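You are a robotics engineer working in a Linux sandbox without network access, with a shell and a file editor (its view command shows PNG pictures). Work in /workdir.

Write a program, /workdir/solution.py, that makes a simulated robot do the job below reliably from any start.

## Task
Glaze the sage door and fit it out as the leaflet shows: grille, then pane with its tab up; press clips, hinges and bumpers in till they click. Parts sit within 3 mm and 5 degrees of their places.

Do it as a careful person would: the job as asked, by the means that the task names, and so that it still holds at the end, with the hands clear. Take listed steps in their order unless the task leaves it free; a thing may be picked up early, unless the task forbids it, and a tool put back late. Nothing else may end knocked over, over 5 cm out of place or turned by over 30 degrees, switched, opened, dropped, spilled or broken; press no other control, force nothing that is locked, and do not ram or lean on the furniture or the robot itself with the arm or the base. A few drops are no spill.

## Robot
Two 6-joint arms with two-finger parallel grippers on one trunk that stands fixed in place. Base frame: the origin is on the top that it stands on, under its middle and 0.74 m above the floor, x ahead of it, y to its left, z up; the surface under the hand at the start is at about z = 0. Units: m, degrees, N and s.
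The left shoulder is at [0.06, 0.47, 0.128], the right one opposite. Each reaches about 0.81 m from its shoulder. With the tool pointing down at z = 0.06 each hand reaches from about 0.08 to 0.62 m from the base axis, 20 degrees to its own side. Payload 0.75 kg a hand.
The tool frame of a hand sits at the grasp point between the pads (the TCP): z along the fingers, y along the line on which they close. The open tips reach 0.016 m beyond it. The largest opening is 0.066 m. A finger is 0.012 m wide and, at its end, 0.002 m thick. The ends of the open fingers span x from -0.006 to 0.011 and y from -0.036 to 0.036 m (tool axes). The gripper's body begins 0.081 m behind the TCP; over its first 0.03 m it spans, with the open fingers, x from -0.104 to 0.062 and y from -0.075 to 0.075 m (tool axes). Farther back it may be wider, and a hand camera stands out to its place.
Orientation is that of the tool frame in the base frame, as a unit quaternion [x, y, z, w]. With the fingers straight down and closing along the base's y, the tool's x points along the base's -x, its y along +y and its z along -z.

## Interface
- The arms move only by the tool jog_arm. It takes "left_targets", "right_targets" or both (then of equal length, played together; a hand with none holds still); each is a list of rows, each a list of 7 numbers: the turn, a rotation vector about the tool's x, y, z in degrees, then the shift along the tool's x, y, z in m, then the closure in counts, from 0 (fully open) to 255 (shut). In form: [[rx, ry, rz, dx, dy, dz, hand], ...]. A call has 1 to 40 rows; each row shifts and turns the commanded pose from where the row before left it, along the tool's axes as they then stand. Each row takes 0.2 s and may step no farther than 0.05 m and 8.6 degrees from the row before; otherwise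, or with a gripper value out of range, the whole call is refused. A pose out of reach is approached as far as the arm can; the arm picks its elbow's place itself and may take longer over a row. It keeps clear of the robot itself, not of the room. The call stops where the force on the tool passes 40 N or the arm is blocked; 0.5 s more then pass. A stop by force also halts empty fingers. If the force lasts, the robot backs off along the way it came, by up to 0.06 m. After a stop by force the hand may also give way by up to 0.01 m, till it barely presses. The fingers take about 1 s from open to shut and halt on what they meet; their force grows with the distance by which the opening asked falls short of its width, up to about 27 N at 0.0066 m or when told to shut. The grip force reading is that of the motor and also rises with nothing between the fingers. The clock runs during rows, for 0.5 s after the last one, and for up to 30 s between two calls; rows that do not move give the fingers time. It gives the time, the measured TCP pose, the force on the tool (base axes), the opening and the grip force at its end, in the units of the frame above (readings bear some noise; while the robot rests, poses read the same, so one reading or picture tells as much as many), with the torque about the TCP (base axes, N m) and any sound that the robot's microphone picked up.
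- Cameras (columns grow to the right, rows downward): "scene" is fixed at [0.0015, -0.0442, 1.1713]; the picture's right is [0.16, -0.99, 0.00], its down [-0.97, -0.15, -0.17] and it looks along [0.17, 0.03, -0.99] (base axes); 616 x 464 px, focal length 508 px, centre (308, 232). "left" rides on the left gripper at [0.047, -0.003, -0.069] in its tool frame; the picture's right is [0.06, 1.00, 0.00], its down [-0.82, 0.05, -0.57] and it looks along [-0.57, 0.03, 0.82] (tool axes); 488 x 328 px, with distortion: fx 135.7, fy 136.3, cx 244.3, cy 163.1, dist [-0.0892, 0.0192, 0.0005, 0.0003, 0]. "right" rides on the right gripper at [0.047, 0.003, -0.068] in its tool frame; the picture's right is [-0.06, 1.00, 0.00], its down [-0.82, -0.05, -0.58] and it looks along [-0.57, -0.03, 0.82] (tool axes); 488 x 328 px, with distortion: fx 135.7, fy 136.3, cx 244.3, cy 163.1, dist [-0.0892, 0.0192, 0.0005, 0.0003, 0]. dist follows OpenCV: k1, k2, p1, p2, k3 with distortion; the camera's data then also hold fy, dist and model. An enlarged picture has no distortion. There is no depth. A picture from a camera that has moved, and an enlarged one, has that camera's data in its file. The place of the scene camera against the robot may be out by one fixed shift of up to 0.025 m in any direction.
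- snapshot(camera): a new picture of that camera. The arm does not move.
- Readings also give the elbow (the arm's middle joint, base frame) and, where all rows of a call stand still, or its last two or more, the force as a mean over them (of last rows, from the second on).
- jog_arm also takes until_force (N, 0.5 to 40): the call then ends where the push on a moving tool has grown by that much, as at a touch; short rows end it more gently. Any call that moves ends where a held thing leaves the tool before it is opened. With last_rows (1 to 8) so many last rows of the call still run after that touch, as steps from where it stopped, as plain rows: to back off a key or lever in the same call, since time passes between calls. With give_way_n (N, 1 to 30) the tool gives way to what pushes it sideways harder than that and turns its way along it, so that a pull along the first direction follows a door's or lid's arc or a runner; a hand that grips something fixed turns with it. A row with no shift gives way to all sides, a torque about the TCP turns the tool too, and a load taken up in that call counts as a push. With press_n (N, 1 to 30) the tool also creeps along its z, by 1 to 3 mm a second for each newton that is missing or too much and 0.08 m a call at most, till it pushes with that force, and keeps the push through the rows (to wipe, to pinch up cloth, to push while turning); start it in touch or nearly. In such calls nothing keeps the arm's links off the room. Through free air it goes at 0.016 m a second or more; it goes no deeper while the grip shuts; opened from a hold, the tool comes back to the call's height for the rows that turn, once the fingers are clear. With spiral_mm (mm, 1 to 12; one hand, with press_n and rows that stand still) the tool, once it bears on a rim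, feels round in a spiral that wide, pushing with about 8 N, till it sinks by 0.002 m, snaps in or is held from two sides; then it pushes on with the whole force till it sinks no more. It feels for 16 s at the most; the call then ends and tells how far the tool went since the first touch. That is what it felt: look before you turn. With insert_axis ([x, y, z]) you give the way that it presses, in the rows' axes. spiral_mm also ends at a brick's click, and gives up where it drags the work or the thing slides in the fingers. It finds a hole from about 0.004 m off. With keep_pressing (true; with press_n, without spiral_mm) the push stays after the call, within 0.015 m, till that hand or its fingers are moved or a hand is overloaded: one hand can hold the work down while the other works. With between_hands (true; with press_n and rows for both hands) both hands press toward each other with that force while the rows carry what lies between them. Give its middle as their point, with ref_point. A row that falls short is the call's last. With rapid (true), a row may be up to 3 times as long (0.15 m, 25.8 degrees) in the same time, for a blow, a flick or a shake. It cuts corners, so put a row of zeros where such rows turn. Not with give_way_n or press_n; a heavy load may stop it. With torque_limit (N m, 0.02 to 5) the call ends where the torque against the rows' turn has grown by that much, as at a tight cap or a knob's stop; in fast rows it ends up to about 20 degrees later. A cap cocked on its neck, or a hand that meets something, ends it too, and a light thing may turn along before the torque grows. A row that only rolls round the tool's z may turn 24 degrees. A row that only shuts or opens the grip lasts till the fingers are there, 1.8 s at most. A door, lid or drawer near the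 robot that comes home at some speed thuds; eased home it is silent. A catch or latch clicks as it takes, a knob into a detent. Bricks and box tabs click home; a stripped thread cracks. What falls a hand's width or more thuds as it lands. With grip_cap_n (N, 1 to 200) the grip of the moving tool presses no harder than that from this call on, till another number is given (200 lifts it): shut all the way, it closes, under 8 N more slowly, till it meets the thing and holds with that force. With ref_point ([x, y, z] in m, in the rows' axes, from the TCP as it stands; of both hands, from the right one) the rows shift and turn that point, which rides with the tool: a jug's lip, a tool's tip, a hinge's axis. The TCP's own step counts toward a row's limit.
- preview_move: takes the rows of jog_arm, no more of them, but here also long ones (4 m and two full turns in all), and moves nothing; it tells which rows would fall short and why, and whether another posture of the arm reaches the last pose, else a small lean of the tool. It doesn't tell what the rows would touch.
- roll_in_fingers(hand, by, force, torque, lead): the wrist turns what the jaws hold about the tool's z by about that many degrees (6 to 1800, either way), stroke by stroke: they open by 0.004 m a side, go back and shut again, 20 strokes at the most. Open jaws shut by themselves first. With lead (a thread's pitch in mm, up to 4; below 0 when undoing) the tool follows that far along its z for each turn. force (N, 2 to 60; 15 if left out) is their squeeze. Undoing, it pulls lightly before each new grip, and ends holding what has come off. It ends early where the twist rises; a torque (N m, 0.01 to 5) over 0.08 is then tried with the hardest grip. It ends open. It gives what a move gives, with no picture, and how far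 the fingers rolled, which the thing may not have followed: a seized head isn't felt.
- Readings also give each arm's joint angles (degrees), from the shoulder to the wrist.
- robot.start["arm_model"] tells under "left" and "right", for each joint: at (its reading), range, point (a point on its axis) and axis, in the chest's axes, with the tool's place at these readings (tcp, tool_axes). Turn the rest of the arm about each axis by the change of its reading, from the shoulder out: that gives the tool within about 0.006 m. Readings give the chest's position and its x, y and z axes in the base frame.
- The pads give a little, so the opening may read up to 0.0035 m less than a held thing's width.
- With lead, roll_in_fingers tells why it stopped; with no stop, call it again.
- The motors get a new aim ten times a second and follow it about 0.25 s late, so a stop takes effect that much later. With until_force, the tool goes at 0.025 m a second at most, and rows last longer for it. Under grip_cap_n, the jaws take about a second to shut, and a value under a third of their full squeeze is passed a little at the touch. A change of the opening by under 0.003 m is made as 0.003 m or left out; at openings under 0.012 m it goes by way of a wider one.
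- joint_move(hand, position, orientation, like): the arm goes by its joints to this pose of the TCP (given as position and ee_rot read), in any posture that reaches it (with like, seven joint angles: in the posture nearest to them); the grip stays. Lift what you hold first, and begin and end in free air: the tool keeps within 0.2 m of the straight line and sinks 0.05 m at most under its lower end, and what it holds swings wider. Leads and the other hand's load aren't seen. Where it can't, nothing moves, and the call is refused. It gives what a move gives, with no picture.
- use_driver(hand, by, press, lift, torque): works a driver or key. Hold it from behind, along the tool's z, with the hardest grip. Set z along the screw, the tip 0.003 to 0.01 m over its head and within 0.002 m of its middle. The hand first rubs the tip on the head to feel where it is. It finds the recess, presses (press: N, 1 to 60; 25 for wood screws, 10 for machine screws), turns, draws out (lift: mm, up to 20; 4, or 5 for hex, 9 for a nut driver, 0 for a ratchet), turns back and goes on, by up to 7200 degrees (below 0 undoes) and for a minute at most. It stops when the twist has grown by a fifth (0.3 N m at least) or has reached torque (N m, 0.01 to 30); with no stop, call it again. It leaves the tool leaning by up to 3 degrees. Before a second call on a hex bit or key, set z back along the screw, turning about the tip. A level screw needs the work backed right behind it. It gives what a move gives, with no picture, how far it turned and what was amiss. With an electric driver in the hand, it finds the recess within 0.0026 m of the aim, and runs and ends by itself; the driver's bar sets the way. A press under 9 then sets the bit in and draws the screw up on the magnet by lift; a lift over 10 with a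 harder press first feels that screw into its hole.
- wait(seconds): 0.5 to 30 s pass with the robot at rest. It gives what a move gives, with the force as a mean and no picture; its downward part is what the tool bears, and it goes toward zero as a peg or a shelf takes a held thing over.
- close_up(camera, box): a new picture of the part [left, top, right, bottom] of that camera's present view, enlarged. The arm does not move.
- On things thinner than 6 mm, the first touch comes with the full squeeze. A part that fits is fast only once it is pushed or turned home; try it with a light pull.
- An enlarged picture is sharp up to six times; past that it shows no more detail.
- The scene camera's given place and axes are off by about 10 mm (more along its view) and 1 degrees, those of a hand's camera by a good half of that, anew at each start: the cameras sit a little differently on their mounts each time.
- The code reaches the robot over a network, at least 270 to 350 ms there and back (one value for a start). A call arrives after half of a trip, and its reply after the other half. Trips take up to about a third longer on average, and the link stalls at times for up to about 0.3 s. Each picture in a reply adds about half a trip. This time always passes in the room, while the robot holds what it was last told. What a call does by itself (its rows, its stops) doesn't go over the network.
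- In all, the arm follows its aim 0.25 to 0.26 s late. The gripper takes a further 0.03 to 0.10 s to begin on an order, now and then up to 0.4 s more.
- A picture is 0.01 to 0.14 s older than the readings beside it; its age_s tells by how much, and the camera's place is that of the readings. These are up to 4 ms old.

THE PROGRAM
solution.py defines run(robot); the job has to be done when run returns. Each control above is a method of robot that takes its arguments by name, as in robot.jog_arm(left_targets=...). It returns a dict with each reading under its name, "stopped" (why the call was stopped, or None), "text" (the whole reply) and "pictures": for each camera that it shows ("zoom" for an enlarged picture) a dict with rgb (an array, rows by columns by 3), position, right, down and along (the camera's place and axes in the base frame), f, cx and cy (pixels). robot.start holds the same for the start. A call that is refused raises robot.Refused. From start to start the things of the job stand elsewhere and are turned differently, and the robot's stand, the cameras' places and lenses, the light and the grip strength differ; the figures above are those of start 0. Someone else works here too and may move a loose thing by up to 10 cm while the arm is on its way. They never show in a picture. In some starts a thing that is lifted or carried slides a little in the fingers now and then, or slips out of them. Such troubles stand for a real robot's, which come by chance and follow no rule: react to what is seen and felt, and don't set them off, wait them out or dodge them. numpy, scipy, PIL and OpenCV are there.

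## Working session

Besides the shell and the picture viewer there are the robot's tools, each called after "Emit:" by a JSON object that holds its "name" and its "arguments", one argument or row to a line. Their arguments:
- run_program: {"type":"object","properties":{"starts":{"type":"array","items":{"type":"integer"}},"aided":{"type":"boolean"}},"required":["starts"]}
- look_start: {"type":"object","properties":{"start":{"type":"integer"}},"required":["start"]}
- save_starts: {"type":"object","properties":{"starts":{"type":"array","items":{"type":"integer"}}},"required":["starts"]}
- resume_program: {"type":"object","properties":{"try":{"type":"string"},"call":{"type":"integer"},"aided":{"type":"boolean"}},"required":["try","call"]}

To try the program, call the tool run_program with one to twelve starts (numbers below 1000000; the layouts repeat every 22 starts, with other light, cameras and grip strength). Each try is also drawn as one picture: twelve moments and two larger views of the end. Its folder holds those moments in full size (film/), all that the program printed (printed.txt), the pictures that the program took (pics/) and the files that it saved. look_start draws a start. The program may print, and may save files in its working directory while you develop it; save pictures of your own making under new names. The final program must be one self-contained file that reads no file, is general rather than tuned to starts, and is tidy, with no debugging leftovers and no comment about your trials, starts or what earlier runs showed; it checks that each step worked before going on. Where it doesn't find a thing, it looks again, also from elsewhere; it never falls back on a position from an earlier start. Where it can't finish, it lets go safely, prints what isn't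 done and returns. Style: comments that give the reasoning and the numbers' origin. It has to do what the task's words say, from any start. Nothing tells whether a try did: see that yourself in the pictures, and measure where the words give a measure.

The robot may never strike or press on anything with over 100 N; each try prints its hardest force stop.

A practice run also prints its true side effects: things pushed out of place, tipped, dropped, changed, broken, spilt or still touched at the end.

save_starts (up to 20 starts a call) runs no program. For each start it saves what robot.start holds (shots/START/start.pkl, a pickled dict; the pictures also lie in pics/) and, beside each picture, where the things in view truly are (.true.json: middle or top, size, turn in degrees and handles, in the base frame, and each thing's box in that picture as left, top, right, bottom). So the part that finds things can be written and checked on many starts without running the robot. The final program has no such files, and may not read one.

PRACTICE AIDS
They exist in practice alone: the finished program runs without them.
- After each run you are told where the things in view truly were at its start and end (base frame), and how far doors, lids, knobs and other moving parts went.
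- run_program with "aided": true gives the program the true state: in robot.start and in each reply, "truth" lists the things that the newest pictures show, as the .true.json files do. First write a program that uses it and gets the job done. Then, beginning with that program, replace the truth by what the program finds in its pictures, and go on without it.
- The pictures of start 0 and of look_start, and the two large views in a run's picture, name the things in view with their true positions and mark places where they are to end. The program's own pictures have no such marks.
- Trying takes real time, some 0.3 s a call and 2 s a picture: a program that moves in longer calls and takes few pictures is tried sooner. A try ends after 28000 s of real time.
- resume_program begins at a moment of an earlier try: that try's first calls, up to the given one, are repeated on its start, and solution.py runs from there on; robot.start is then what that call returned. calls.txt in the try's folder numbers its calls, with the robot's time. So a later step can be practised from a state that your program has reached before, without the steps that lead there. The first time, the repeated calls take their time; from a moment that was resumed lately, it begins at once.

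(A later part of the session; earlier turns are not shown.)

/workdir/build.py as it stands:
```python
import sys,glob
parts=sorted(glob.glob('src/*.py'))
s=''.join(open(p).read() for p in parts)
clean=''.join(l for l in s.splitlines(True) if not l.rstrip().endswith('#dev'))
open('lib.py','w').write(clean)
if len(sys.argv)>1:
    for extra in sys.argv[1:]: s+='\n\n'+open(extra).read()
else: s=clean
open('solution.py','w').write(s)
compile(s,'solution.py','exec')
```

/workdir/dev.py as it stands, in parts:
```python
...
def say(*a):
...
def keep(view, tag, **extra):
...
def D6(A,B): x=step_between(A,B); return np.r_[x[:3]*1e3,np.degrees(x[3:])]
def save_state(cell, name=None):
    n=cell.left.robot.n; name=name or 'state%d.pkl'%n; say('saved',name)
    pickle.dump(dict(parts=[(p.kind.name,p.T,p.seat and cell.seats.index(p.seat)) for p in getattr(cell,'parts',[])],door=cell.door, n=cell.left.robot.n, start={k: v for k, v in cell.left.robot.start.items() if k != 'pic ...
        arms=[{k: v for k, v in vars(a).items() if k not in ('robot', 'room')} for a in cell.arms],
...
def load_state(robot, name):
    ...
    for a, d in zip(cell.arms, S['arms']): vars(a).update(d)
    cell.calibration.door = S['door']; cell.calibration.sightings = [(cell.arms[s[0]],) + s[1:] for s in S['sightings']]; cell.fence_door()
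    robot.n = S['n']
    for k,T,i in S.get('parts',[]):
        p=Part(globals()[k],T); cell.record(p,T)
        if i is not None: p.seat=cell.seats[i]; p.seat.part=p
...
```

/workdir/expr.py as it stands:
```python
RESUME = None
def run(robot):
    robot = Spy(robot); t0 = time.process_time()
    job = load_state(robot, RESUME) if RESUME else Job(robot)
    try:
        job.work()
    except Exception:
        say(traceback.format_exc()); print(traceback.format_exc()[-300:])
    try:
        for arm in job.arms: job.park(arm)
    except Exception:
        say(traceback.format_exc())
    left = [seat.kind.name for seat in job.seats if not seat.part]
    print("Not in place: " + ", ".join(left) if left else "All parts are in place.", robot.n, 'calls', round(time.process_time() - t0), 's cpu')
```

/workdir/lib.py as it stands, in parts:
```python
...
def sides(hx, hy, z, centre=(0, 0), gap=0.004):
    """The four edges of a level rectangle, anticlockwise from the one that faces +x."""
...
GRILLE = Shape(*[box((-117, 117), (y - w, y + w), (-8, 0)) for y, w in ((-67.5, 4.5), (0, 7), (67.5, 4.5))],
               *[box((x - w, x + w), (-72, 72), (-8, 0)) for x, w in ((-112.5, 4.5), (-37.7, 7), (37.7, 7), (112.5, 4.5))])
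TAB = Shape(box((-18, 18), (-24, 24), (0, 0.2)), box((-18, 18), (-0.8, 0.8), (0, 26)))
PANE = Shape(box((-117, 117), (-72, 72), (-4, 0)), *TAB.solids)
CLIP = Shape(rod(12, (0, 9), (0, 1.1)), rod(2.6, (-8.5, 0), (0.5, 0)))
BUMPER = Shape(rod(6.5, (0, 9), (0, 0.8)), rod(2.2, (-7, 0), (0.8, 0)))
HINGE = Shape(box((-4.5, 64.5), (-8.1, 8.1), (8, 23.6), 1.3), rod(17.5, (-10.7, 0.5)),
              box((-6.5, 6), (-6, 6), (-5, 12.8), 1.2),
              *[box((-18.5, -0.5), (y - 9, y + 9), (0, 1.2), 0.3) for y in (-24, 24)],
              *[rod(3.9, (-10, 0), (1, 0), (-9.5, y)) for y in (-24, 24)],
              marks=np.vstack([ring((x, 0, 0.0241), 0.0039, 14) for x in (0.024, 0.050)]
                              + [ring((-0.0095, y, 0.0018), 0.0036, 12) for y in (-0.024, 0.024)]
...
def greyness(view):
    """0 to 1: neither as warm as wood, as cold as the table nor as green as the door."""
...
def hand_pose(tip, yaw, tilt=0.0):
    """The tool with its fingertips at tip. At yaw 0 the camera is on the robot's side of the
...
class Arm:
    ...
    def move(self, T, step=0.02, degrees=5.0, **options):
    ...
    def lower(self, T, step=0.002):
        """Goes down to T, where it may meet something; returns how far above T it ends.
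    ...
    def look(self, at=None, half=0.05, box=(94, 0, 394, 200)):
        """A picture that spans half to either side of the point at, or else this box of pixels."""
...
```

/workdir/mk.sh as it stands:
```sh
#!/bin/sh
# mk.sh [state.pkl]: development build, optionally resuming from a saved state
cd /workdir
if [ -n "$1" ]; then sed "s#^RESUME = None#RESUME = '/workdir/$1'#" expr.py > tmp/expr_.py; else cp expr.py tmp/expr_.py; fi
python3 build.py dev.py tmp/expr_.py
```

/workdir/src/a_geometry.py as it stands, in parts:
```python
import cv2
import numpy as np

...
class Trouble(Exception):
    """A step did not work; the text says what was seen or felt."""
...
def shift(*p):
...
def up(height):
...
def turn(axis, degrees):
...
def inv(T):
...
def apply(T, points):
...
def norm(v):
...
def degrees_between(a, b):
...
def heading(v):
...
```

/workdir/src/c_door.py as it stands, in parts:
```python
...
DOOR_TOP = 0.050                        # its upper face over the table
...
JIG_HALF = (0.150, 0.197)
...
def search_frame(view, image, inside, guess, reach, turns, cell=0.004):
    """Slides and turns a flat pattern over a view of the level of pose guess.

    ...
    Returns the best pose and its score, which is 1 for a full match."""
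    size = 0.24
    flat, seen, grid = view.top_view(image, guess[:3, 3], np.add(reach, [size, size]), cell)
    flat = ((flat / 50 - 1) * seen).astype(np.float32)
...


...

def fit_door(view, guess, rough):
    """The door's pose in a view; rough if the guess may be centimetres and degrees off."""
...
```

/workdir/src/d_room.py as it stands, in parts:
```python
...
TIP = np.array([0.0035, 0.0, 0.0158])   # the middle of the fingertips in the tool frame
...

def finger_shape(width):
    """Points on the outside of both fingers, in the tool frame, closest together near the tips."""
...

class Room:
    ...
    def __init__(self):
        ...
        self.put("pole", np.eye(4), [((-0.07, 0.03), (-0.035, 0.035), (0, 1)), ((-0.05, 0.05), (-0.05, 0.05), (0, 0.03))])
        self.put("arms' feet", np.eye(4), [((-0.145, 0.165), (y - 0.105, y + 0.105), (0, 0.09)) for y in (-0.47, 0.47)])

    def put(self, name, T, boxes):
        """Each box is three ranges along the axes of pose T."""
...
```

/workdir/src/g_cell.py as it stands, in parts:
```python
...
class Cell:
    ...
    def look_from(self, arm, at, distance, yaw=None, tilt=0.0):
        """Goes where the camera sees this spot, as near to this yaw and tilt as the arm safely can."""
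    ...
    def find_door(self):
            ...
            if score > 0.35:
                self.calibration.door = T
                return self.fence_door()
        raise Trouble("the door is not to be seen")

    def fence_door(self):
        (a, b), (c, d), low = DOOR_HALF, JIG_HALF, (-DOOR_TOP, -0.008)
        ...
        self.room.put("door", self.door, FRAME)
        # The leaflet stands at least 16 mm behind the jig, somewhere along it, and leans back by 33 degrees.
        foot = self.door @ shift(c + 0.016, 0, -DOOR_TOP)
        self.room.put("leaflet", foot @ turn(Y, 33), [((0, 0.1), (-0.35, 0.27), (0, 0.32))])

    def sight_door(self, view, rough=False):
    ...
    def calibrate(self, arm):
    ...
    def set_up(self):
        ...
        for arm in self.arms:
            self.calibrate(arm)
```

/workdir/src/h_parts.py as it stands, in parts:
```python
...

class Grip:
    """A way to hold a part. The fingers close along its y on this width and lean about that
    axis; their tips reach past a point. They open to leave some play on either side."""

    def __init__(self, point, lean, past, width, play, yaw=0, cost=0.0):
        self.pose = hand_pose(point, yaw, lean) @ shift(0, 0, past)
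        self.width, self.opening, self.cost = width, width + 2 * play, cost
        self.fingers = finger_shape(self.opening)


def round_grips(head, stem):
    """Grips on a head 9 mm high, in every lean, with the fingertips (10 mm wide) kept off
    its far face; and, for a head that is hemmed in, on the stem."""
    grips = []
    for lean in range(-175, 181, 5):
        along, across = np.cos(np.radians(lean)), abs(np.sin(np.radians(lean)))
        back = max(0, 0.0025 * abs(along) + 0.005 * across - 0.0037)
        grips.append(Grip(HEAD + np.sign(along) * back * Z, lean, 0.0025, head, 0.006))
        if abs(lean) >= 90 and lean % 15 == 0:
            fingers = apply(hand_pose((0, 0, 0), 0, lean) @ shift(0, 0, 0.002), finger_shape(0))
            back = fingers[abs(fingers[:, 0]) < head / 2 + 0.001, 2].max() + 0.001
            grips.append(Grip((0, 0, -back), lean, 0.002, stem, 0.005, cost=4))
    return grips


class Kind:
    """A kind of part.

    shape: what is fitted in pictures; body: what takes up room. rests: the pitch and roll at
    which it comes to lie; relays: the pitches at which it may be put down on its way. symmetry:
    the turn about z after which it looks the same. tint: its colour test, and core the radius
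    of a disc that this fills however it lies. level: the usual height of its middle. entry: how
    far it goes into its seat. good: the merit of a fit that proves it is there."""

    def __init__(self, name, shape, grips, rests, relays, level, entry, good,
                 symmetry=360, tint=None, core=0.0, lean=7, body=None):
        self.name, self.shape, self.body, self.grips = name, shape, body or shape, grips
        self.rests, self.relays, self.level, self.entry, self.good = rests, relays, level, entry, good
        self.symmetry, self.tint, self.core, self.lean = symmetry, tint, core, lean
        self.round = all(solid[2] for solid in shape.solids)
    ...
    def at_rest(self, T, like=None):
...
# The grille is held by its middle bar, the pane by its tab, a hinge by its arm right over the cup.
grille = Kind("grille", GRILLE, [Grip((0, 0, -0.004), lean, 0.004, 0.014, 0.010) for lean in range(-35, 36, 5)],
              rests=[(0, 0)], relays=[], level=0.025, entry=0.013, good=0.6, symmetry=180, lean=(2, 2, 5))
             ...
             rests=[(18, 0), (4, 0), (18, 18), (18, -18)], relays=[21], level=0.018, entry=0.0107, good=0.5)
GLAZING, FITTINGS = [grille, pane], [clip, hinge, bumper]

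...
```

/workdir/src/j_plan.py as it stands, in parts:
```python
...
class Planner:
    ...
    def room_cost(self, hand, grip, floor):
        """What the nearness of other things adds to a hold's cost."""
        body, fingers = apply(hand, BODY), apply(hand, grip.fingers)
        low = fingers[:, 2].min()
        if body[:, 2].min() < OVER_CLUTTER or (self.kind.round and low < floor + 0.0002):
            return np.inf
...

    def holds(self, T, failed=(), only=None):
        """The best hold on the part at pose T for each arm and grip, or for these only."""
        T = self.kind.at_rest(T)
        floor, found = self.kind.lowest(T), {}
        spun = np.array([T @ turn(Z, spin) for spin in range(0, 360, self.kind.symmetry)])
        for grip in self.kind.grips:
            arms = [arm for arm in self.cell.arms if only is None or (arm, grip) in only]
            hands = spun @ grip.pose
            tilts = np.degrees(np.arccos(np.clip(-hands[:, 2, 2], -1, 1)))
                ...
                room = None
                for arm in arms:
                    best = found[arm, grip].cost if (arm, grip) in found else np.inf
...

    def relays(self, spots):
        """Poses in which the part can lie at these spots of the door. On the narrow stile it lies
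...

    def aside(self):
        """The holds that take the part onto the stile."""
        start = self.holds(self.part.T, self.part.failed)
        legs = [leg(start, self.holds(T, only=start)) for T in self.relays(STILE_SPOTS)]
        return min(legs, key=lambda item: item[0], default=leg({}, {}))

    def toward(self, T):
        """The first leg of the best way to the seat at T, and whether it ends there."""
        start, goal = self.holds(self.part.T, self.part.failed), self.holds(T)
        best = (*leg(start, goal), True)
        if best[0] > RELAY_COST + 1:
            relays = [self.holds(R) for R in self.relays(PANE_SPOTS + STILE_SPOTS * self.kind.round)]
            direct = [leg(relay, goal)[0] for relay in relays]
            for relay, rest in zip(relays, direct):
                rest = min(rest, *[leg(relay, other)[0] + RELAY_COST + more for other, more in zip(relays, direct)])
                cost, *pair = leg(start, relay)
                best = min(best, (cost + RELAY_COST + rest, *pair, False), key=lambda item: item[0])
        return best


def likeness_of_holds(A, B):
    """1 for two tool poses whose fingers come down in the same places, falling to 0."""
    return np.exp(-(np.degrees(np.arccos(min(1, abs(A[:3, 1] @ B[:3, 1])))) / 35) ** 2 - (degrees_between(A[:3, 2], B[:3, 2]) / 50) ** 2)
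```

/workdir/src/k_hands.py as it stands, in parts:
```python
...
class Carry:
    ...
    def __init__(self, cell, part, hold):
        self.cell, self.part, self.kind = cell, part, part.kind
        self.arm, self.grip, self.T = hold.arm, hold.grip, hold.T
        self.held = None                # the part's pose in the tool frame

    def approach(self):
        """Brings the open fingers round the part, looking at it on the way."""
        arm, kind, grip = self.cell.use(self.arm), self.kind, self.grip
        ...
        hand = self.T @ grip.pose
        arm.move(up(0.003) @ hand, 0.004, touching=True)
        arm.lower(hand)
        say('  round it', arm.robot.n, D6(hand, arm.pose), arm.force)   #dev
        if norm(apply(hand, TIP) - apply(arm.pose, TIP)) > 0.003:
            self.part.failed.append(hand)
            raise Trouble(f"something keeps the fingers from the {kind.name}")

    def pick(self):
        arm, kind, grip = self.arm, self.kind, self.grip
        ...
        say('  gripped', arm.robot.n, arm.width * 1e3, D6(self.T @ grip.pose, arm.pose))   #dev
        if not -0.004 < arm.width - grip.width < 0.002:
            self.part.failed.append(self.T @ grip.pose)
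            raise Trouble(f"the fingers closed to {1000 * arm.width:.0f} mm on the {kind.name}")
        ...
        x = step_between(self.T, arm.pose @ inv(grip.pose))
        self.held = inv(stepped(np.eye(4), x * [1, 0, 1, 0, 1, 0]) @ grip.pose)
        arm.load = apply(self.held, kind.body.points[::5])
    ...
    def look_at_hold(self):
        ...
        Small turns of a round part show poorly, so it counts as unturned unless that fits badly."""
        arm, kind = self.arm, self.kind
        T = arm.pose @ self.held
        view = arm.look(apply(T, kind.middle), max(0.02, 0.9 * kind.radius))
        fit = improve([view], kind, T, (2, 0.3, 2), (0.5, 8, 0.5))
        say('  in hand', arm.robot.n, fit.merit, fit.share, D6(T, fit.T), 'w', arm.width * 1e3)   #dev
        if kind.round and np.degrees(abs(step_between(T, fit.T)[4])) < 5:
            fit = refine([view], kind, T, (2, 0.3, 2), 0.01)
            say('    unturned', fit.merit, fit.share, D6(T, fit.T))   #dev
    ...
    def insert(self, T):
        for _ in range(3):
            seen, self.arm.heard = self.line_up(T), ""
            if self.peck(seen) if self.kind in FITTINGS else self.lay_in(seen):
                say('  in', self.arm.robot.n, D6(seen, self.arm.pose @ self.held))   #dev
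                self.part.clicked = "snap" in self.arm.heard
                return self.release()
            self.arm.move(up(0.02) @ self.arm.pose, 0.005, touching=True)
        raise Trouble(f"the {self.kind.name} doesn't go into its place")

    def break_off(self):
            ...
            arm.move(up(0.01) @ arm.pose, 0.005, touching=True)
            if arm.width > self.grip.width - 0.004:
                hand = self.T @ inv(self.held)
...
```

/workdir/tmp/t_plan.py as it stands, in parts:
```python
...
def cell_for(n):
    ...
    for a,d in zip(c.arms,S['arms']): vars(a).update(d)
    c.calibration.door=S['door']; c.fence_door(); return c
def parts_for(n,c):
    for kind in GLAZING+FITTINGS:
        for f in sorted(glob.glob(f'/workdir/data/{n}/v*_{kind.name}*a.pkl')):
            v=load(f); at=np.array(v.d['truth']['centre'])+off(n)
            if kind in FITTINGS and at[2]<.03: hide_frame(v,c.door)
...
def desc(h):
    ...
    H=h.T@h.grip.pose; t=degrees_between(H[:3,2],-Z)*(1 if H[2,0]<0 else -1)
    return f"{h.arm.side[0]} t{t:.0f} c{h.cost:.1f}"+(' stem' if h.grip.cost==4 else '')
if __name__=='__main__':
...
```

View /workdir/tmp/a.png

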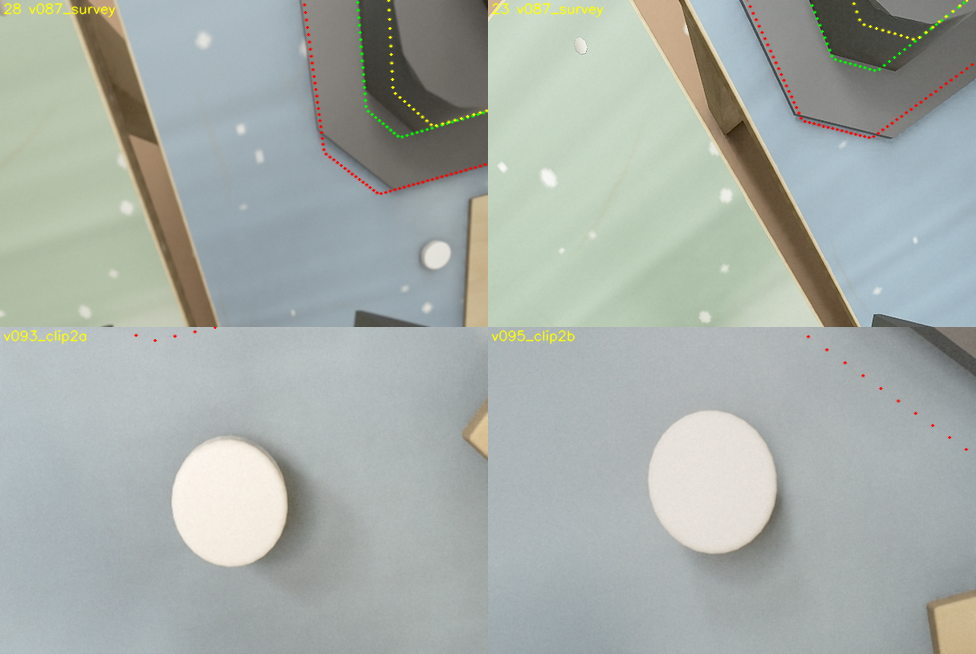

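```bash
cd /workdir && python3 - <<'EOF'
def sub(p,a,b,cnt=1):
    s=open(p).read(); assert a in s,(p,a); open(p,'w').write(s.replace(a,b) if cnt==0 else s.replace(a,b,cnt))
sub('src/a_geometry.py',"import cv2\n","import functools\nimport itertools\n\nimport cv2\n")
sub('src/d_room.py',"def finger_shape(width):","@functools.lru_cache\ndef finger_shape(width):")
sub('src/d_room.py',"""        self.put("arms' feet", np.eye(4), [((-0.145, 0.165), (y - 0.105, y + 0.105), (0, 0.09)) for y in (-0.47, 0.47)])
""","""        # Each arm stands on a plate with cut corners and a narrower block: half sizes and heights.
        steps = [(0.104, 0.052, 0.025), (0.052, 0.104, 0.025), (0.08, 0.08, 0.025),
                 (0.085, 0.045, 0.09), (0.045, 0.085, 0.09), (0.066, 0.066, 0.09)]
        self.put("arms' feet", shift(0.06, 0, 0), [((-0.2, a), (y - b, y + b), (0, top))
                                                   for a, b, top in steps for y in (-0.47, 0.47)])
""")
sub('src/c_door.py',"    size = 0.24\n","    size = 0.252\n")
sub('src/c_door.py',"def fit_door(","""def leaflet_pattern(x, y):
    \"\"\"The foot of the leaflet's face, which is 0.42 m wide, with the table before and beside it.\"\"\"
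    return 2.0 * ((abs(x - 0.015) < 0.015) & (abs(y) < 0.21)) - ((abs(x - 0.007) < 0.023) & (abs(y) < 0.25))


def fit_door(""")
sub('src/g_cell.py',"""                self.calibration.door = T
                return self.fence_door()
""","""                self.calibration.door = T
                self.fence_door()
                # The leaflet stands at least 16 mm behind the jig, somewhere along it.
                return self.fence_leaflet(T @ shift(JIG_HALF[0] + 0.016, -0.04, -DOOR_TOP), 0.31)
""")
sub('src/g_cell.py',"""        # The leaflet stands at least 16 mm behind the jig, somewhere along it, and leans back by 33 degrees.
        foot = self.door @ shift(c + 0.016, 0, -DOOR_TOP)
        self.room.put("leaflet", foot @ turn(Y, 33), [((0, 0.1), (-0.35, 0.27), (0, 0.32))])
""","""
    def fence_leaflet(self, foot, half):
        \"\"\"Its face is 0.32 m high and leans back by 33 degrees.\"\"\"
        self.room.put("leaflet", foot @ turn(Y, 33), [((0, 0.1), (-half, half), (0, 0.32))])

    def find_leaflet(self):
        \"\"\"Frees the room on either side of the leaflet, where parts may lie.\"\"\"
        guess = self.door @ shift(JIG_HALF[0] + 0.055, -0.035, -DOOR_TOP)
        self.look_from(self.right, guess[:3, 3] + 0.03 * X, 0.3, 0, 25)
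        view = self.right.look(box=(54, 0, 434, 255))
        foot, score = search_frame(view, 100 * greyness(view), leaflet_pattern, guess, (0.048, 0.128), range(-10, 11, 2))
        say('leaflet', score, (foot[:3, 3] + 0.096 * foot[:3, 0]) * 1e3, heading(foot[:3, 0]) - 90); keep(view, 'leaflet', T=foot)   #dev
        if score > 0.5:
            self.fence_leaflet(foot @ shift(-0.008, 0, 0), 0.225)
""")
sub('src/g_cell.py',"""            self.calibrate(arm)
""","""            self.calibrate(arm)
        self.find_leaflet()
""")
# grips
s=open('src/h_parts.py').read()
a=s.index("class Grip:"); b=s.index("class Kind:")
s=s[:a]+'''class Grip:
    """A way to hold a part: the tool's pose in the part's frame, the width that the fingers close
    on, and the play that they leave on either side when open. A makeshift grip has no set width."""

    def __init__(self, T, width, play, cost=0.0):
        self.pose, self.width, self.opening, self.cost = T, width, width + 2 * play, cost
        self.makeshift = width == 0


def reaching(point, lean, past, yaw=0):
    """Fingers that close along y and lean about it, with their tips this far past a point."""
    return hand_pose(point, yaw, lean) @ shift(0, 0, past)


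def round_grips(head, stem):
    """Grips on a head 9 mm high, in every lean, with the fingertips (10 mm wide) kept off
    its far face; and, for a head that is hemmed in, on the stem."""
    grips = []
    for lean in range(-175, 181, 5):
        along, across = np.cos(np.radians(lean)), abs(np.sin(np.radians(lean)))
        back = max(0, 0.0025 * abs(along) + 0.005 * across - 0.0037)
        grips.append(Grip(reaching(HEAD + np.sign(along) * back * Z, lean, 0.0025), head, 0.006))
        if abs(lean) >= 90 and lean % 15 == 0:
            fingers = apply(reaching((0, 0, 0), lean, 0.002), finger_shape(0))
            back = fingers[abs(fingers[:, 0]) < head / 2 + 0.001, 2].max() + 0.001
            grips.append(Grip(reaching((0, 0, -back), lean, 0.002), stem, 0.005, cost=4))
    return grips


'''+s[b:]
s=s.replace('''    far it goes into its seat. good: the merit of a fit that proves it is there."""''','''    far it goes into its seat. good: the merit of a fit that proves it is there. handles: points
    for makeshift grips, each with the play round it."""''')
s=s.replace("symmetry=360, tint=None, core=0.0, lean=7, body=None):","symmetry=360, tint=None, core=0.0, lean=7, body=None, handles=()):")
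s=s.replace("self.symmetry, self.tint, self.core, self.lean = symmetry, tint, core, lean","self.symmetry, self.tint, self.core, self.lean, self.handles = symmetry, tint, core, lean, handles")
a=s.index('grille = Kind('); b=s.index("GLAZING, FITTINGS =")
s=s[:a]+'''grille = Kind("grille", GRILLE, [Grip(reaching((0, 0, -0.004), lean, 0.004), 0.014, 0.010) for lean in range(-35, 36, 5)],
              rests=[(0, 0)], relays=[], level=0.025, entry=0.013, good=0.6, symmetry=180, lean=(2, 2, 5))
pane = Kind("pane", TAB, [Grip(reaching((0, 0, 0.013), lean, 0.005), 0.0016, 0.010) for lean in range(-35, 36, 5)],
            rests=[(0, 0)], relays=[], level=0.038, entry=0.005, good=0.6, symmetry=180, lean=(2, 2, 7),
            tint=blueness, core=0.017, body=PANE)
clip = Kind("clip", CLIP, round_grips(0.024, 0.0052), rests=[(0, 0), (41, 0), (93, 0), (155, 0), (180, 0)],
            relays=[0, 90], level=0.013, entry=0.0085, good=0.55, symmetry=15, tint=whiteness, core=0.008,
            handles=[((0, 0, 0.003), 0.018)])
bumper = Kind("bumper", BUMPER, round_grips(0.013, 0.0044), rests=[(92, 0), (180, 0), (0, 0)],
              relays=[90], level=0.013, entry=0.007, good=0.45, symmetry=15, tint=blackness, core=0.005,
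              handles=[((0, 0, 0.002), 0.013)])
hinge = Kind("hinge", HINGE, [Grip(reaching((0.003, 0, 0.014), lean, 0.004, yaw), 0.0162, 0.008, yaw / 180)
                              for lean in range(-50, 51, 5) for yaw in (0, 180)],
             rests=[(18, 0), (4, 0), (18, 18), (18, -18)], relays=[21], level=0.018, entry=0.0107, good=0.5,
             handles=[((x, 0, 0.014), 0.017) for x in (0.015, 0.033, 0.05)])
'''+s[b:]
open('src/h_parts.py','w').write(s)

s=open('src/j_plan.py').read()
s=s.replace('''        self.cell, self.part, self.kind = cell, part, part.kind

    def room_cost''','''        self.cell, self.part, self.kind = cell, part, part.kind
        self.start = self.holds(part.T, self.kind.grips, part.failed)
        if min((hold.cost for hold in self.start.values()), default=np.inf) > 2.5:
            self.start.update(self.makeshift_holds())

    def room_cost''')
s=s.replace("apply(hand, grip.fingers)","apply(hand, finger_shape(grip.opening))")
s=s.replace("(self.kind.round and low < floor + 0.0002)","(self.kind in FITTINGS and low < floor + 0.0002)")
s=s.replace('''    def holds(self, T, failed=(), only=None):
        """The best hold on the part at pose T for each arm and grip, or for these only."""''','''    def holds(self, T, grips, failed=(), spin=True):
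        """The best hold on the part at pose T for each arm and each of these grips."""''')
s=s.replace('''for spin in range(0, 360, self.kind.symmetry)])
        for grip in self.kind.grips:
            arms = [arm for arm in self.cell.arms if only is None or (arm, grip) in only]
''','''for degrees in range(0, 360, self.kind.symmetry if spin else 360)])
        for grip in grips:
''').replace("T @ turn(Z, spin) for","T @ turn(Z, degrees) for").replace("                for arm in arms:","                for arm in self.cell.arms:")
s=s.replace('''    def relays(self, spots):''','''    def makeshift_holds(self):
        """Each arm's best holds at any angle, for a part that is hemmed in or hardly in reach.
        How it then sits in the fingers is unsure, so these only take it to a better place."""
        T, grips = self.kind.at_rest(self.part.T), []
        for (point, play), yaw, tilt, roll in itertools.product(self.kind.handles, range(0, 360, 15),
                                                                range(-60, 61, 10), (-20, 0, 20)):
            hand = inv(T) @ shift(apply(T, point)) @ turn(Z, yaw) @ turn(X, roll) @ reaching((0, 0, 0), tilt, 0.0035)
            # A head can be taken by its sides or by its ends, a hinge's arm only by its sides.
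            skew = 90 - degrees_between(abs(hand[:3, 1]), Z) if self.kind.round else degrees_between(abs(hand[:3, 1]), Y)
            if self.kind.round or skew < 32:
                grips.append(Grip(hand, 0, play, 1.5 + (min(skew, 100 - skew) / 20) ** 2))
        holds = sorted(self.holds(T, grips, self.part.failed, spin=False).values(), key=lambda hold: hold.cost)
        return {(arm, hold.grip): hold for arm in self.cell.arms for hold in [h for h in holds if h.arm is arm][:3]}

    def relays(self, spots):''')
a=s.index("    def aside("); b=s.index("def likeness_of_holds")
s=s[:a]+'''    def aside(self):
        """The holds that take the part onto the stile."""
        grips = {grip for _, grip in self.start}
        legs = [leg(self.start, self.holds(T, grips)) for T in self.relays(STILE_SPOTS)]
        return min(legs, key=lambda item: item[0], default=leg({}, {}))

    def toward(self, T):
        """The first leg of the best way to the seat at T, and whether it ends there."""
        goal, makeshift = self.holds(T, self.kind.grips), [grip for _, grip in self.start if grip.makeshift]
        best = (*leg(self.start, goal), True)
        if self.start and best[0] > RELAY_COST + 1:
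            poses = self.relays(PANE_SPOTS + STILE_SPOTS * self.kind.round)
            relays = [self.holds(R, self.kind.grips) for R in poses]
            direct = [leg(relay, goal)[0] for relay in relays]
            for R, relay, rest in zip(poses, relays, direct):
                rest = min(rest, *[leg(relay, other)[0] + RELAY_COST + more for other, more in zip(relays, direct)])
                cost, *pair = leg(self.start, {**relay, **self.holds(R, makeshift)})
                best = min(best, (cost + RELAY_COST + rest, *pair, False), key=lambda item: item[0])
        return best


'''+s[b:]
open('src/j_plan.py','w').write(s)

sub('src/k_hands.py',"""        arm.move(up(0.003) @ hand, 0.004, touching=True)
        arm.lower(hand)
        say('  round it', arm.robot.n, D6(hand, arm.pose), arm.force)   #dev
        if norm(apply(hand, TIP) - apply(arm.pose, TIP)) > 0.003:
""","""        for _ in range(3):
            arm.move(up(0.003) @ hand, 0.004, touching=True)
            high, miss = arm.lower(hand), norm(apply(hand, TIP) - apply(arm.pose, TIP))
            say('  round it', arm.robot.n, D6(hand, arm.pose), arm.force)   #dev
            if miss < 0.002 or high > 0.005:
                break
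        if miss > 0.003:
""")
sub('src/k_hands.py',"""        if not -0.004 < arm.width - grip.width < 0.002:
""","""        if not self.gripping():
""")
sub('src/k_hands.py',"""    def pick(self):""","""    def gripping(self):
        \"\"\"Whether the opening suits the grip. The pads give, so it reads up to 3.5 mm short.\"\"\"
        return self.arm.width > 0.002 if self.grip.makeshift else -0.004 < self.arm.width - self.grip.width < 0.002

    def pick(self):""")
sub('src/k_hands.py',"x * [1, 0, 1, 0, 1, 0]) @ grip.pose)","x * [1, 0, 1, 0, 1, 0] * (not grip.makeshift)) @ grip.pose)")
sub('src/k_hands.py',"""        arm, kind = self.arm, self.kind
        T = arm.pose @ self.held
""","""        arm, kind = self.arm, self.kind
        if not self.gripping():
            raise Trouble(f"the {kind.name} has slipped")
        if self.grip.makeshift:
            return
        T = arm.pose @ self.held
""")
sub('src/k_hands.py',"if arm.width > self.grip.width - 0.004:","if arm.width > min(0.002, self.grip.width - 0.004) or self.grip.makeshift and self.gripping():")
sub('src/k_hands.py',"if arm.width > min(0.002, self.grip.width - 0.004) or self.grip.makeshift and self.gripping():","if arm.width > 0.002 or self.gripping():")
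sub('dev.py',"cell.fence_door()\n","cell.fence_door()\n    if 'leaflet' in S: cell.room.boxes['leaflet']=S['leaflet']\n    else: cell.fence_leaflet(cell.door @ shift(JIG_HALF[0] + 0.016, -0.04, -DOOR_TOP), 0.31)\n")
sub('dev.py',"door=cell.door, n=","leaflet=cell.room.boxes['leaflet'],door=cell.door, n=")
sub('tmp/t_plan.py',"c.fence_door(); return c","""c.fence_door()
    L=truths(n,'leaflet')
    if L: c.fence_leaflet(shift(*L[0]['centre'][:2],0)@turn(Z,L[0]['yaw']+90)@shift(-.104,0,0),.225)
    else: c.fence_leaflet(c.door @ shift(JIG_HALF[0] + 0.016, -0.04, -DOOR_TOP), 0.31)
    return c""")
sub('tmp/t_plan.py',"(' stem' if h.grip.cost==4 else '')","(' stem' if h.grip.cost==4 else ' MK%.1f'%h.grip.cost if h.grip.makeshift else '')")
EOF
cat > tmp/pl.sh <<'EOF'
cat tmp/p1.txt tmp/p2.txt | python3 -c "
import sys,re
for l in sys.stdin:
    items=re.findall(r'(\w?\[[^\]]*\])',l)
    print(l[:4],' '.join(i for i in items if 'None' in i or 'aside' in i or 'MK' in i or any(float(c)>2.9 for c in re.findall(r'c(\d+\.\d)',i)) or i.count(';')>1), 'relays',l.count(';'), l.split()[-1] if l[0]=='L' else l)
"
EOF
python3 build.py; export OMP_NUM_THREADS=1 OPENBLAS_NUM_THREADS=1 && (python3 tmp/t_plan.py 22 26 27 28 29 30 > tmp/p1.txt 2>&1 & python3 tmp/t_plan.py 33 36 37 39 40 41 42 > tmp/p2.txt 2>&1; wait); sh tmp/pl.sh
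```

```text
L0:  b[None>None!!!!] relays 2 18s
L4:  c[l t45 c3.2>l t45 c1.3] b[l t-18 c3.5>l t-18 c0.2; l t47 c1.4>l t-45 c1.3] relays 3 26s
L5:  h[r t-21 c5.3>r t15 c0.5] relays 3 27s
L6:  [aside r t-30 c4.8 MK3.0>r t-30 c3.6 MK3.0] b[r t40 c6.3 MK1.9>r t-5 c1.9 MK1.9; r t47 c1.4>r t-45 c1.3] relays 2 19s
L7:  b[r t0 c6.6 MK5.1>r t0 c5.1 MK5.1; l t47 c1.4>l t-45 c1.3] relays 3 30s
L8:  h[r t28 c7.7 MK2.6>r t28 c5.9 MK2.6; r t-1 c0.0>r t20 c0.3] relays 2 17s
L11: [aside l t-0 c1.9 MK1.9>l t-0 c1.9 MK1.9] h[r t40 c4.4 MK2.5>r t40 c3.9 MK2.5; l t-11 c0.1>l t10 c0.1] relays 1 8s
L14: c[r t-33 c0.7>r t60 c3.8] h[r t40 c5.5 MK3.1>r t40 c4.2 MK3.1; r t-11 c0.1>r t10 c0.1] relays 3 18s
L15: c[r t40 c3.4>r t-47 c1.4; l t48 c1.4>l t-45 c1.3] b[r t30 c3.8 MK1.9>r t2 c2.0 MK1.9; l t47 c1.4>l t-45 c1.3] relays 3 30s
L17: b[r t-20 c3.5 MK1.9>r t10 c2.0 MK1.9; l t47 c1.4>l t-45 c1.3] relays 3 28s
L18: b[l t33 c3.2>l t33 c0.7; l t47 c1.4>l t-45 c1.3] relays 3 29s
L19: [aside r t-28 c6.5 stem>r t-28 c4.5 stem] b[l t-20 c4.2 MK2.2>l t-5 c2.3 MK2.2; l t47 c1.4>l t-45 c1.3] relays 3 29s
L20: [aside r t-27 c0.5>r t-27 c0.5] relays 2 27s
```

```bash
cd /workdir && cat > tmp/ed.py <<'EOF'
def sub(p,a,b,cnt=1):
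    p='/workdir/'+p; s=open(p).read(); assert a in s,(p,a); open(p,'w').write(s.replace(a,b) if cnt==0 else s.replace(a,b,cnt))
def between(p,a,b,new):
    p='/workdir/'+p; s=open(p).read(); i=s.index(a); j=s.index(b,i) if b else len(s); open(p,'w').write(s[:i]+new+s[j:])
EOF
python3 - <<'EOF'
import sys; sys.path[:0]=['tmp']
from ed import *
between('src/j_plan.py',"        for (point, play), yaw, tilt, roll in","        holds = sorted(",'''        for (point, play), yaw, tilt, side in itertools.product(self.kind.handles, range(0, 360, 15),
                                                                range(-60, 61, 10), (-1, 0, 1)):
            over = inv(T) @ shift(apply(T, point)) @ turn(Z, yaw)
            if self.kind.round:         # by its sides or by its ends, in the fingers' middle or near their edge
                hand = over @ reaching((0, 0, 0), tilt, 0.0035) @ shift(0.003 * side, 0, 0)
                skew = 40 - abs(degrees_between(abs(hand[:3, 1]), Z) - 40)
            else:                       # a hinge's arm, only by its sides, level or askew
                hand = over @ turn(X, 20 * side) @ reaching((0, 0, 0), tilt, 0.0035)
                skew = degrees_between(abs(hand[:3, 1]), Y)
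            if self.kind.round or skew < 32:
                grips.append(Grip(hand, 0, play, 1.5 + abs(side) / 2 + (skew / 20) ** 2))
''')
sub('src/j_plan.py',"skew = 40 - abs(degrees_between(abs(hand[:3, 1]), Z) - 40)","skew = 45 - abs(degrees_between(abs(hand[:3, 1]), Z) - 45)")
EOF
python3 build.py; export OMP_NUM_THREADS=1 OPENBLAS_NUM_THREADS=1 && (python3 tmp/t_plan.py 22 28  > tmp/p1.txt 2>&1 & python3 tmp/t_plan.py 29 41 > tmp/p2.txt 2>&1; wait); sh tmp/pl.sh; ./mk.sh runs/029_start22/state455.pkl; grep -n "455\|^240\|^24[0-2]" runs/029_start22/calls.txt | head -5 | cut -c1-150
```

```text
L0:  b[r t-0 c4.5 MK2.1>r t-0 c2.1 MK2.1; l t47 c1.4>l t-45 c1.3] relays 3 30s
L6:  [aside r t-30 c4.8 MK3.0>r t-30 c3.6 MK3.0] b[r t40 c4.9 MK2.0>r t-5 c2.0 MK2.0; r t47 c1.4>r t-45 c1.3] relays 2 19s
L7:  b[r t0 c5.9 MK3.3>r t0 c3.3 MK3.3; l t47 c1.4>l t-45 c1.3] relays 3 31s
L19: [aside r t-28 c6.5 stem>r t-28 c4.5 stem] b[l t-20 c3.5 MK1.6>l t-5 c1.7 MK1.6; l t47 c1.4>l t-45 c1.3] relays 3 29s
204:204 455.9 s jog_arm
240:240 527.5 s jog_arm
241:241 529.7 s jog_arm
242:242 532.0 s jog_arm
455:455 1015.8 s jog_arm
```

Emit:
{"name": "resume_program", "arguments": {
  "try": "029_start22",
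  "call": 455
}}

```text
start 22: the program ran to its end; ended at 1151 s after 54 calls; force stops 0; side effects: none; picture: runs/030_start22/film.png
truly, at the start (base frame, m): glazing grille middle [0.427, 0.325, 0.025], turned -13.0 degrees; acrylic pane middle [0.468, 0.496, 0.036], turned -13.0 degrees; glazing clip middle [0.406, -0.212, 0.009], turned -149.0 degrees; glazing clip middle [0.358, -0.326, 0.018], turned 125.0 degrees; glazing clip middle [0.144, -0.337, 0.009], turned -29.0 degrees; glazing clip middle [0.276, -0.511, 0.009], turned -132.0 degrees; press-in hinge middle [0.118, -0.236, 0.014], turned -55.0 degrees; press-in hinge middle [0.293, -0.413, 0.023], turned -46.0 degrees; stem bumper middle [0.178, -0.077, 0.006], turned 175.0 degrees; stem bumper middle [0.254, -0.235, 0.015], turned 174.0 degrees; sage door middle [0.335, -0.005, 0.04], turned -90.0 degrees; fittings board middle [0.321, -0.334, 0.014], turned -90.0 degrees; leaflet middle [0.635, -0.132, 0.133], turned -83.0 degrees
truly, at the end (base frame, m): glazing grille middle [0.335, -0.006, 0.041], turned 90.0 degrees; acrylic pane middle [0.334, -0.006, 0.06], turned -90.0 degrees; glazing clip middle [0.335, 0.119, 0.05], turned -149.0 degrees; glazing clip middle [0.414, -0.006, 0.05], turned -66.0 degrees; glazing clip middle [0.255, -0.006, 0.05], turned -76.0 degrees; glazing clip middle [0.334, -0.13, 0.05], turned -117.0 degrees; press-in hinge middle [0.484, 0.076, 0.036], turned -79.0 degrees; press-in hinge middle [0.455, -0.106, 0.057], turned -90.0 degrees; stem bumper middle [0.231, -0.154, 0.051], turned -122.0 degrees; stem bumper middle [0.254, 0.13, 0.056], turned -14.0 degrees; glazing rest middle [0.448, 0.41, 0.011], turned -103.0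 degrees; fittings board middle [0.321, -0.334, 0.014], turned -90.0 degrees
All parts are in place. 509 calls 19 s cpu
```

```bash
cd /workdir && cat > lg.sh <<'EOF'
#!/bin/sh
# lg.sh run-prefix [from-call] [to-call]: the log without the chatter
cat /workdir/runs/$1*/log.txt | grep -v "sits?\|    lower\|^door\|^saved\|unturned" | sed 's/  */ /g; s/np.float64//g' | cut -c1-${W:-170}
EOF
chmod +x lg.sh; ./lg.sh 030
```

```text
SEAT bumper [-103. -148.]
LEG bumper right 455 costs 4.395 2.056 [178.1 -80.1 5.5 -94.3 92. 85.7] tilts [0, 0] w 0 to [299.7 -82.2 55.6 89.8 92. -90.2] False
 approach 458 0.552 [-0.91 -0.38 -0.22 0.35 -0.27 0.91]
 approach 460 0.558 [ 0.76 0.57 0.03 -0.48 -0.2 0.7 ]
 round it 463 [ 1.09 0.26 0.7 0.03 0.27 -0.02] [-0.3 -1.4 0. ]
 gripped 464 15.000 [0.67 0.16 0.52 0.04 0.15 0.09]
 put 468 [ 1.74 0.19 0.55 0.22 -0.04 -0.18]
 examine bumper 472 0.782 [300.8 -83.8 54.2 91.5 91.4 -88.9]
 examine bumper 474 0.850 [299.9 -83.4 53.3 106.8 91.4 -88.9]
 examined bumper [((0.78), (0.84)), ((0.85), (0.78))] [300.5 -83.7 54. 115. 91.4 -89. ]
LEG bumper right 474 costs 0.640 2.250 [300.5 -83.7 54. 91. 92. -89. ] tilts [32, 60] w 0.013 to [ 231.4 -155. 50. 120. 0. 0. ] True
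 approach 476 0.827 [ 0.02 -0.53 -0.11 0.04 0.05 -0.02]
 approach 478 0.765 [-0.38 0.33 0.1 -0.02 -0.11 -0.01]
 round it 481 [ 0.56 0.24 -0.7 -0.09 -0.06 0.03] [-0.3 0.3 -0.6]
 gripped 482 11.500 [ 0.56 0.04 -0.7 -0. 0.01 0.05]
 in hand 484 0.696 0.821 [-1.52 -0.09 0.03 0.16 -0.06 0.12] w 11.500
 in hand 486 0.751 0.815 [ 0.01 0.15 -0.08 0.18 0.24 -0. ] w 11.500
 door 488 0.949 298 [-1.37 -0.62 -0.32]
 hole 0.667 8 [-1.32 -0.53 -0.32]
 lined up 490 [ 0.65 -1.1 11.08 -0.22 0.12 -0.26]
 peck 492 [0.14 2.19 0.06] [-0.3 -0.89 -0.14] [-1.3 -2.7 8.9] 
 peck 495 [ 0.4 0.41 -2.65] [-0.28 -0.16 0.16] [-2.3 -3.3 2. ] 
 in 497 [ 0.26 -0.33 1.29 -0.57 -0.5 0.24]
 before press right 501 0.000 0.831 [-0.71 -0.55 -0.56 -0.66 -0.29 0.1 ]
 push 24 505 [-0.05 2.46 16.99] [ 229.43 -154.98 58.73] snap
```

```bash
cd /workdir && ls runs/030_start22 runs/030_start22/film; diff <(head -455 runs/029_start22/calls.txt) <(head -455 runs/030_start22/calls.txt) | head -10; grep -c . runs/030_start22/calls.txt
```

```text
runs/030_start22:
calls.txt
film
film.png
log.txt
mycalls.txt
pics
printed.txt
solution.py
state455.pkl
v458_bumper_ap.pkl
v460_bumper_ap.pkl
v472_bumper_ex.pkl
v474_bumper_ex.pkl
v476_bumper_ap.pkl
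v478_bumper_ap.pkl
v484_bumper_ih.pkl
v486_bumper_ih.pkl
v488_door.pkl
v501_bumper_bp.pkl

runs/030_start22/film:
00_480s.png
01_535s.png
02_563s.png
03_626s.png
04_660s.png
05_740s.png
06_782s.png
07_868s.png
08_915s.png
09_1033s.png
10_1089s.png
11_1151s.png
236,238c236,238
< 236 520.7 s jog_arm
< 237 522.5 s jog_arm
< 238 524.3 s jog_arm
---
> 236 520.6 s jog_arm
> 237 522.6 s jog_arm
> 238 524.4 s jog_arm
244,455c244,455
< 244 534.8 s jog_arm
509
```

View /workdir/runs/030_start22/film.png

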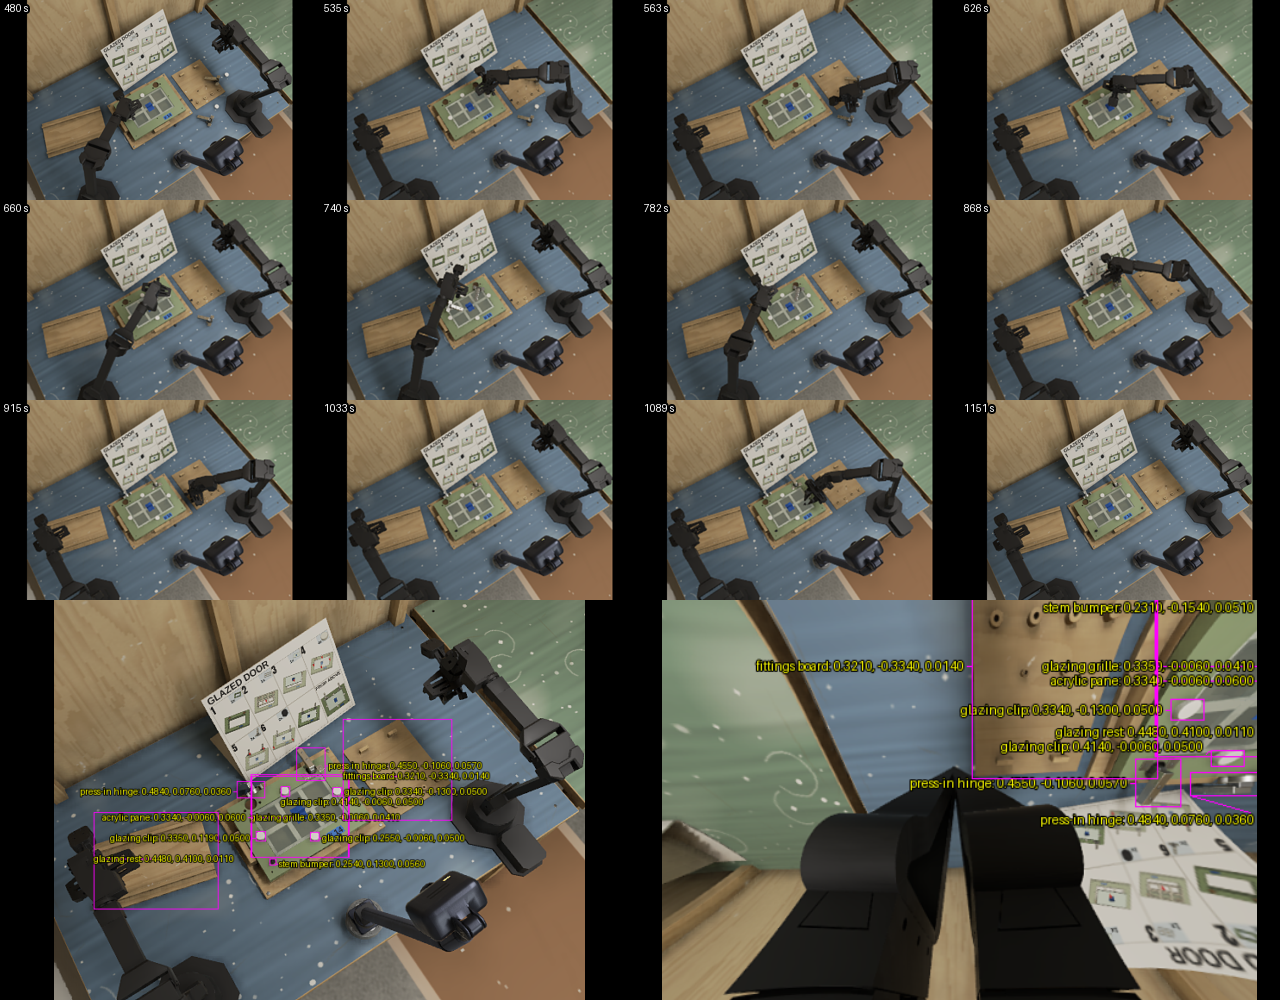

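```bash
cd /workdir; ./mk.sh
```

```text
(no output)
```

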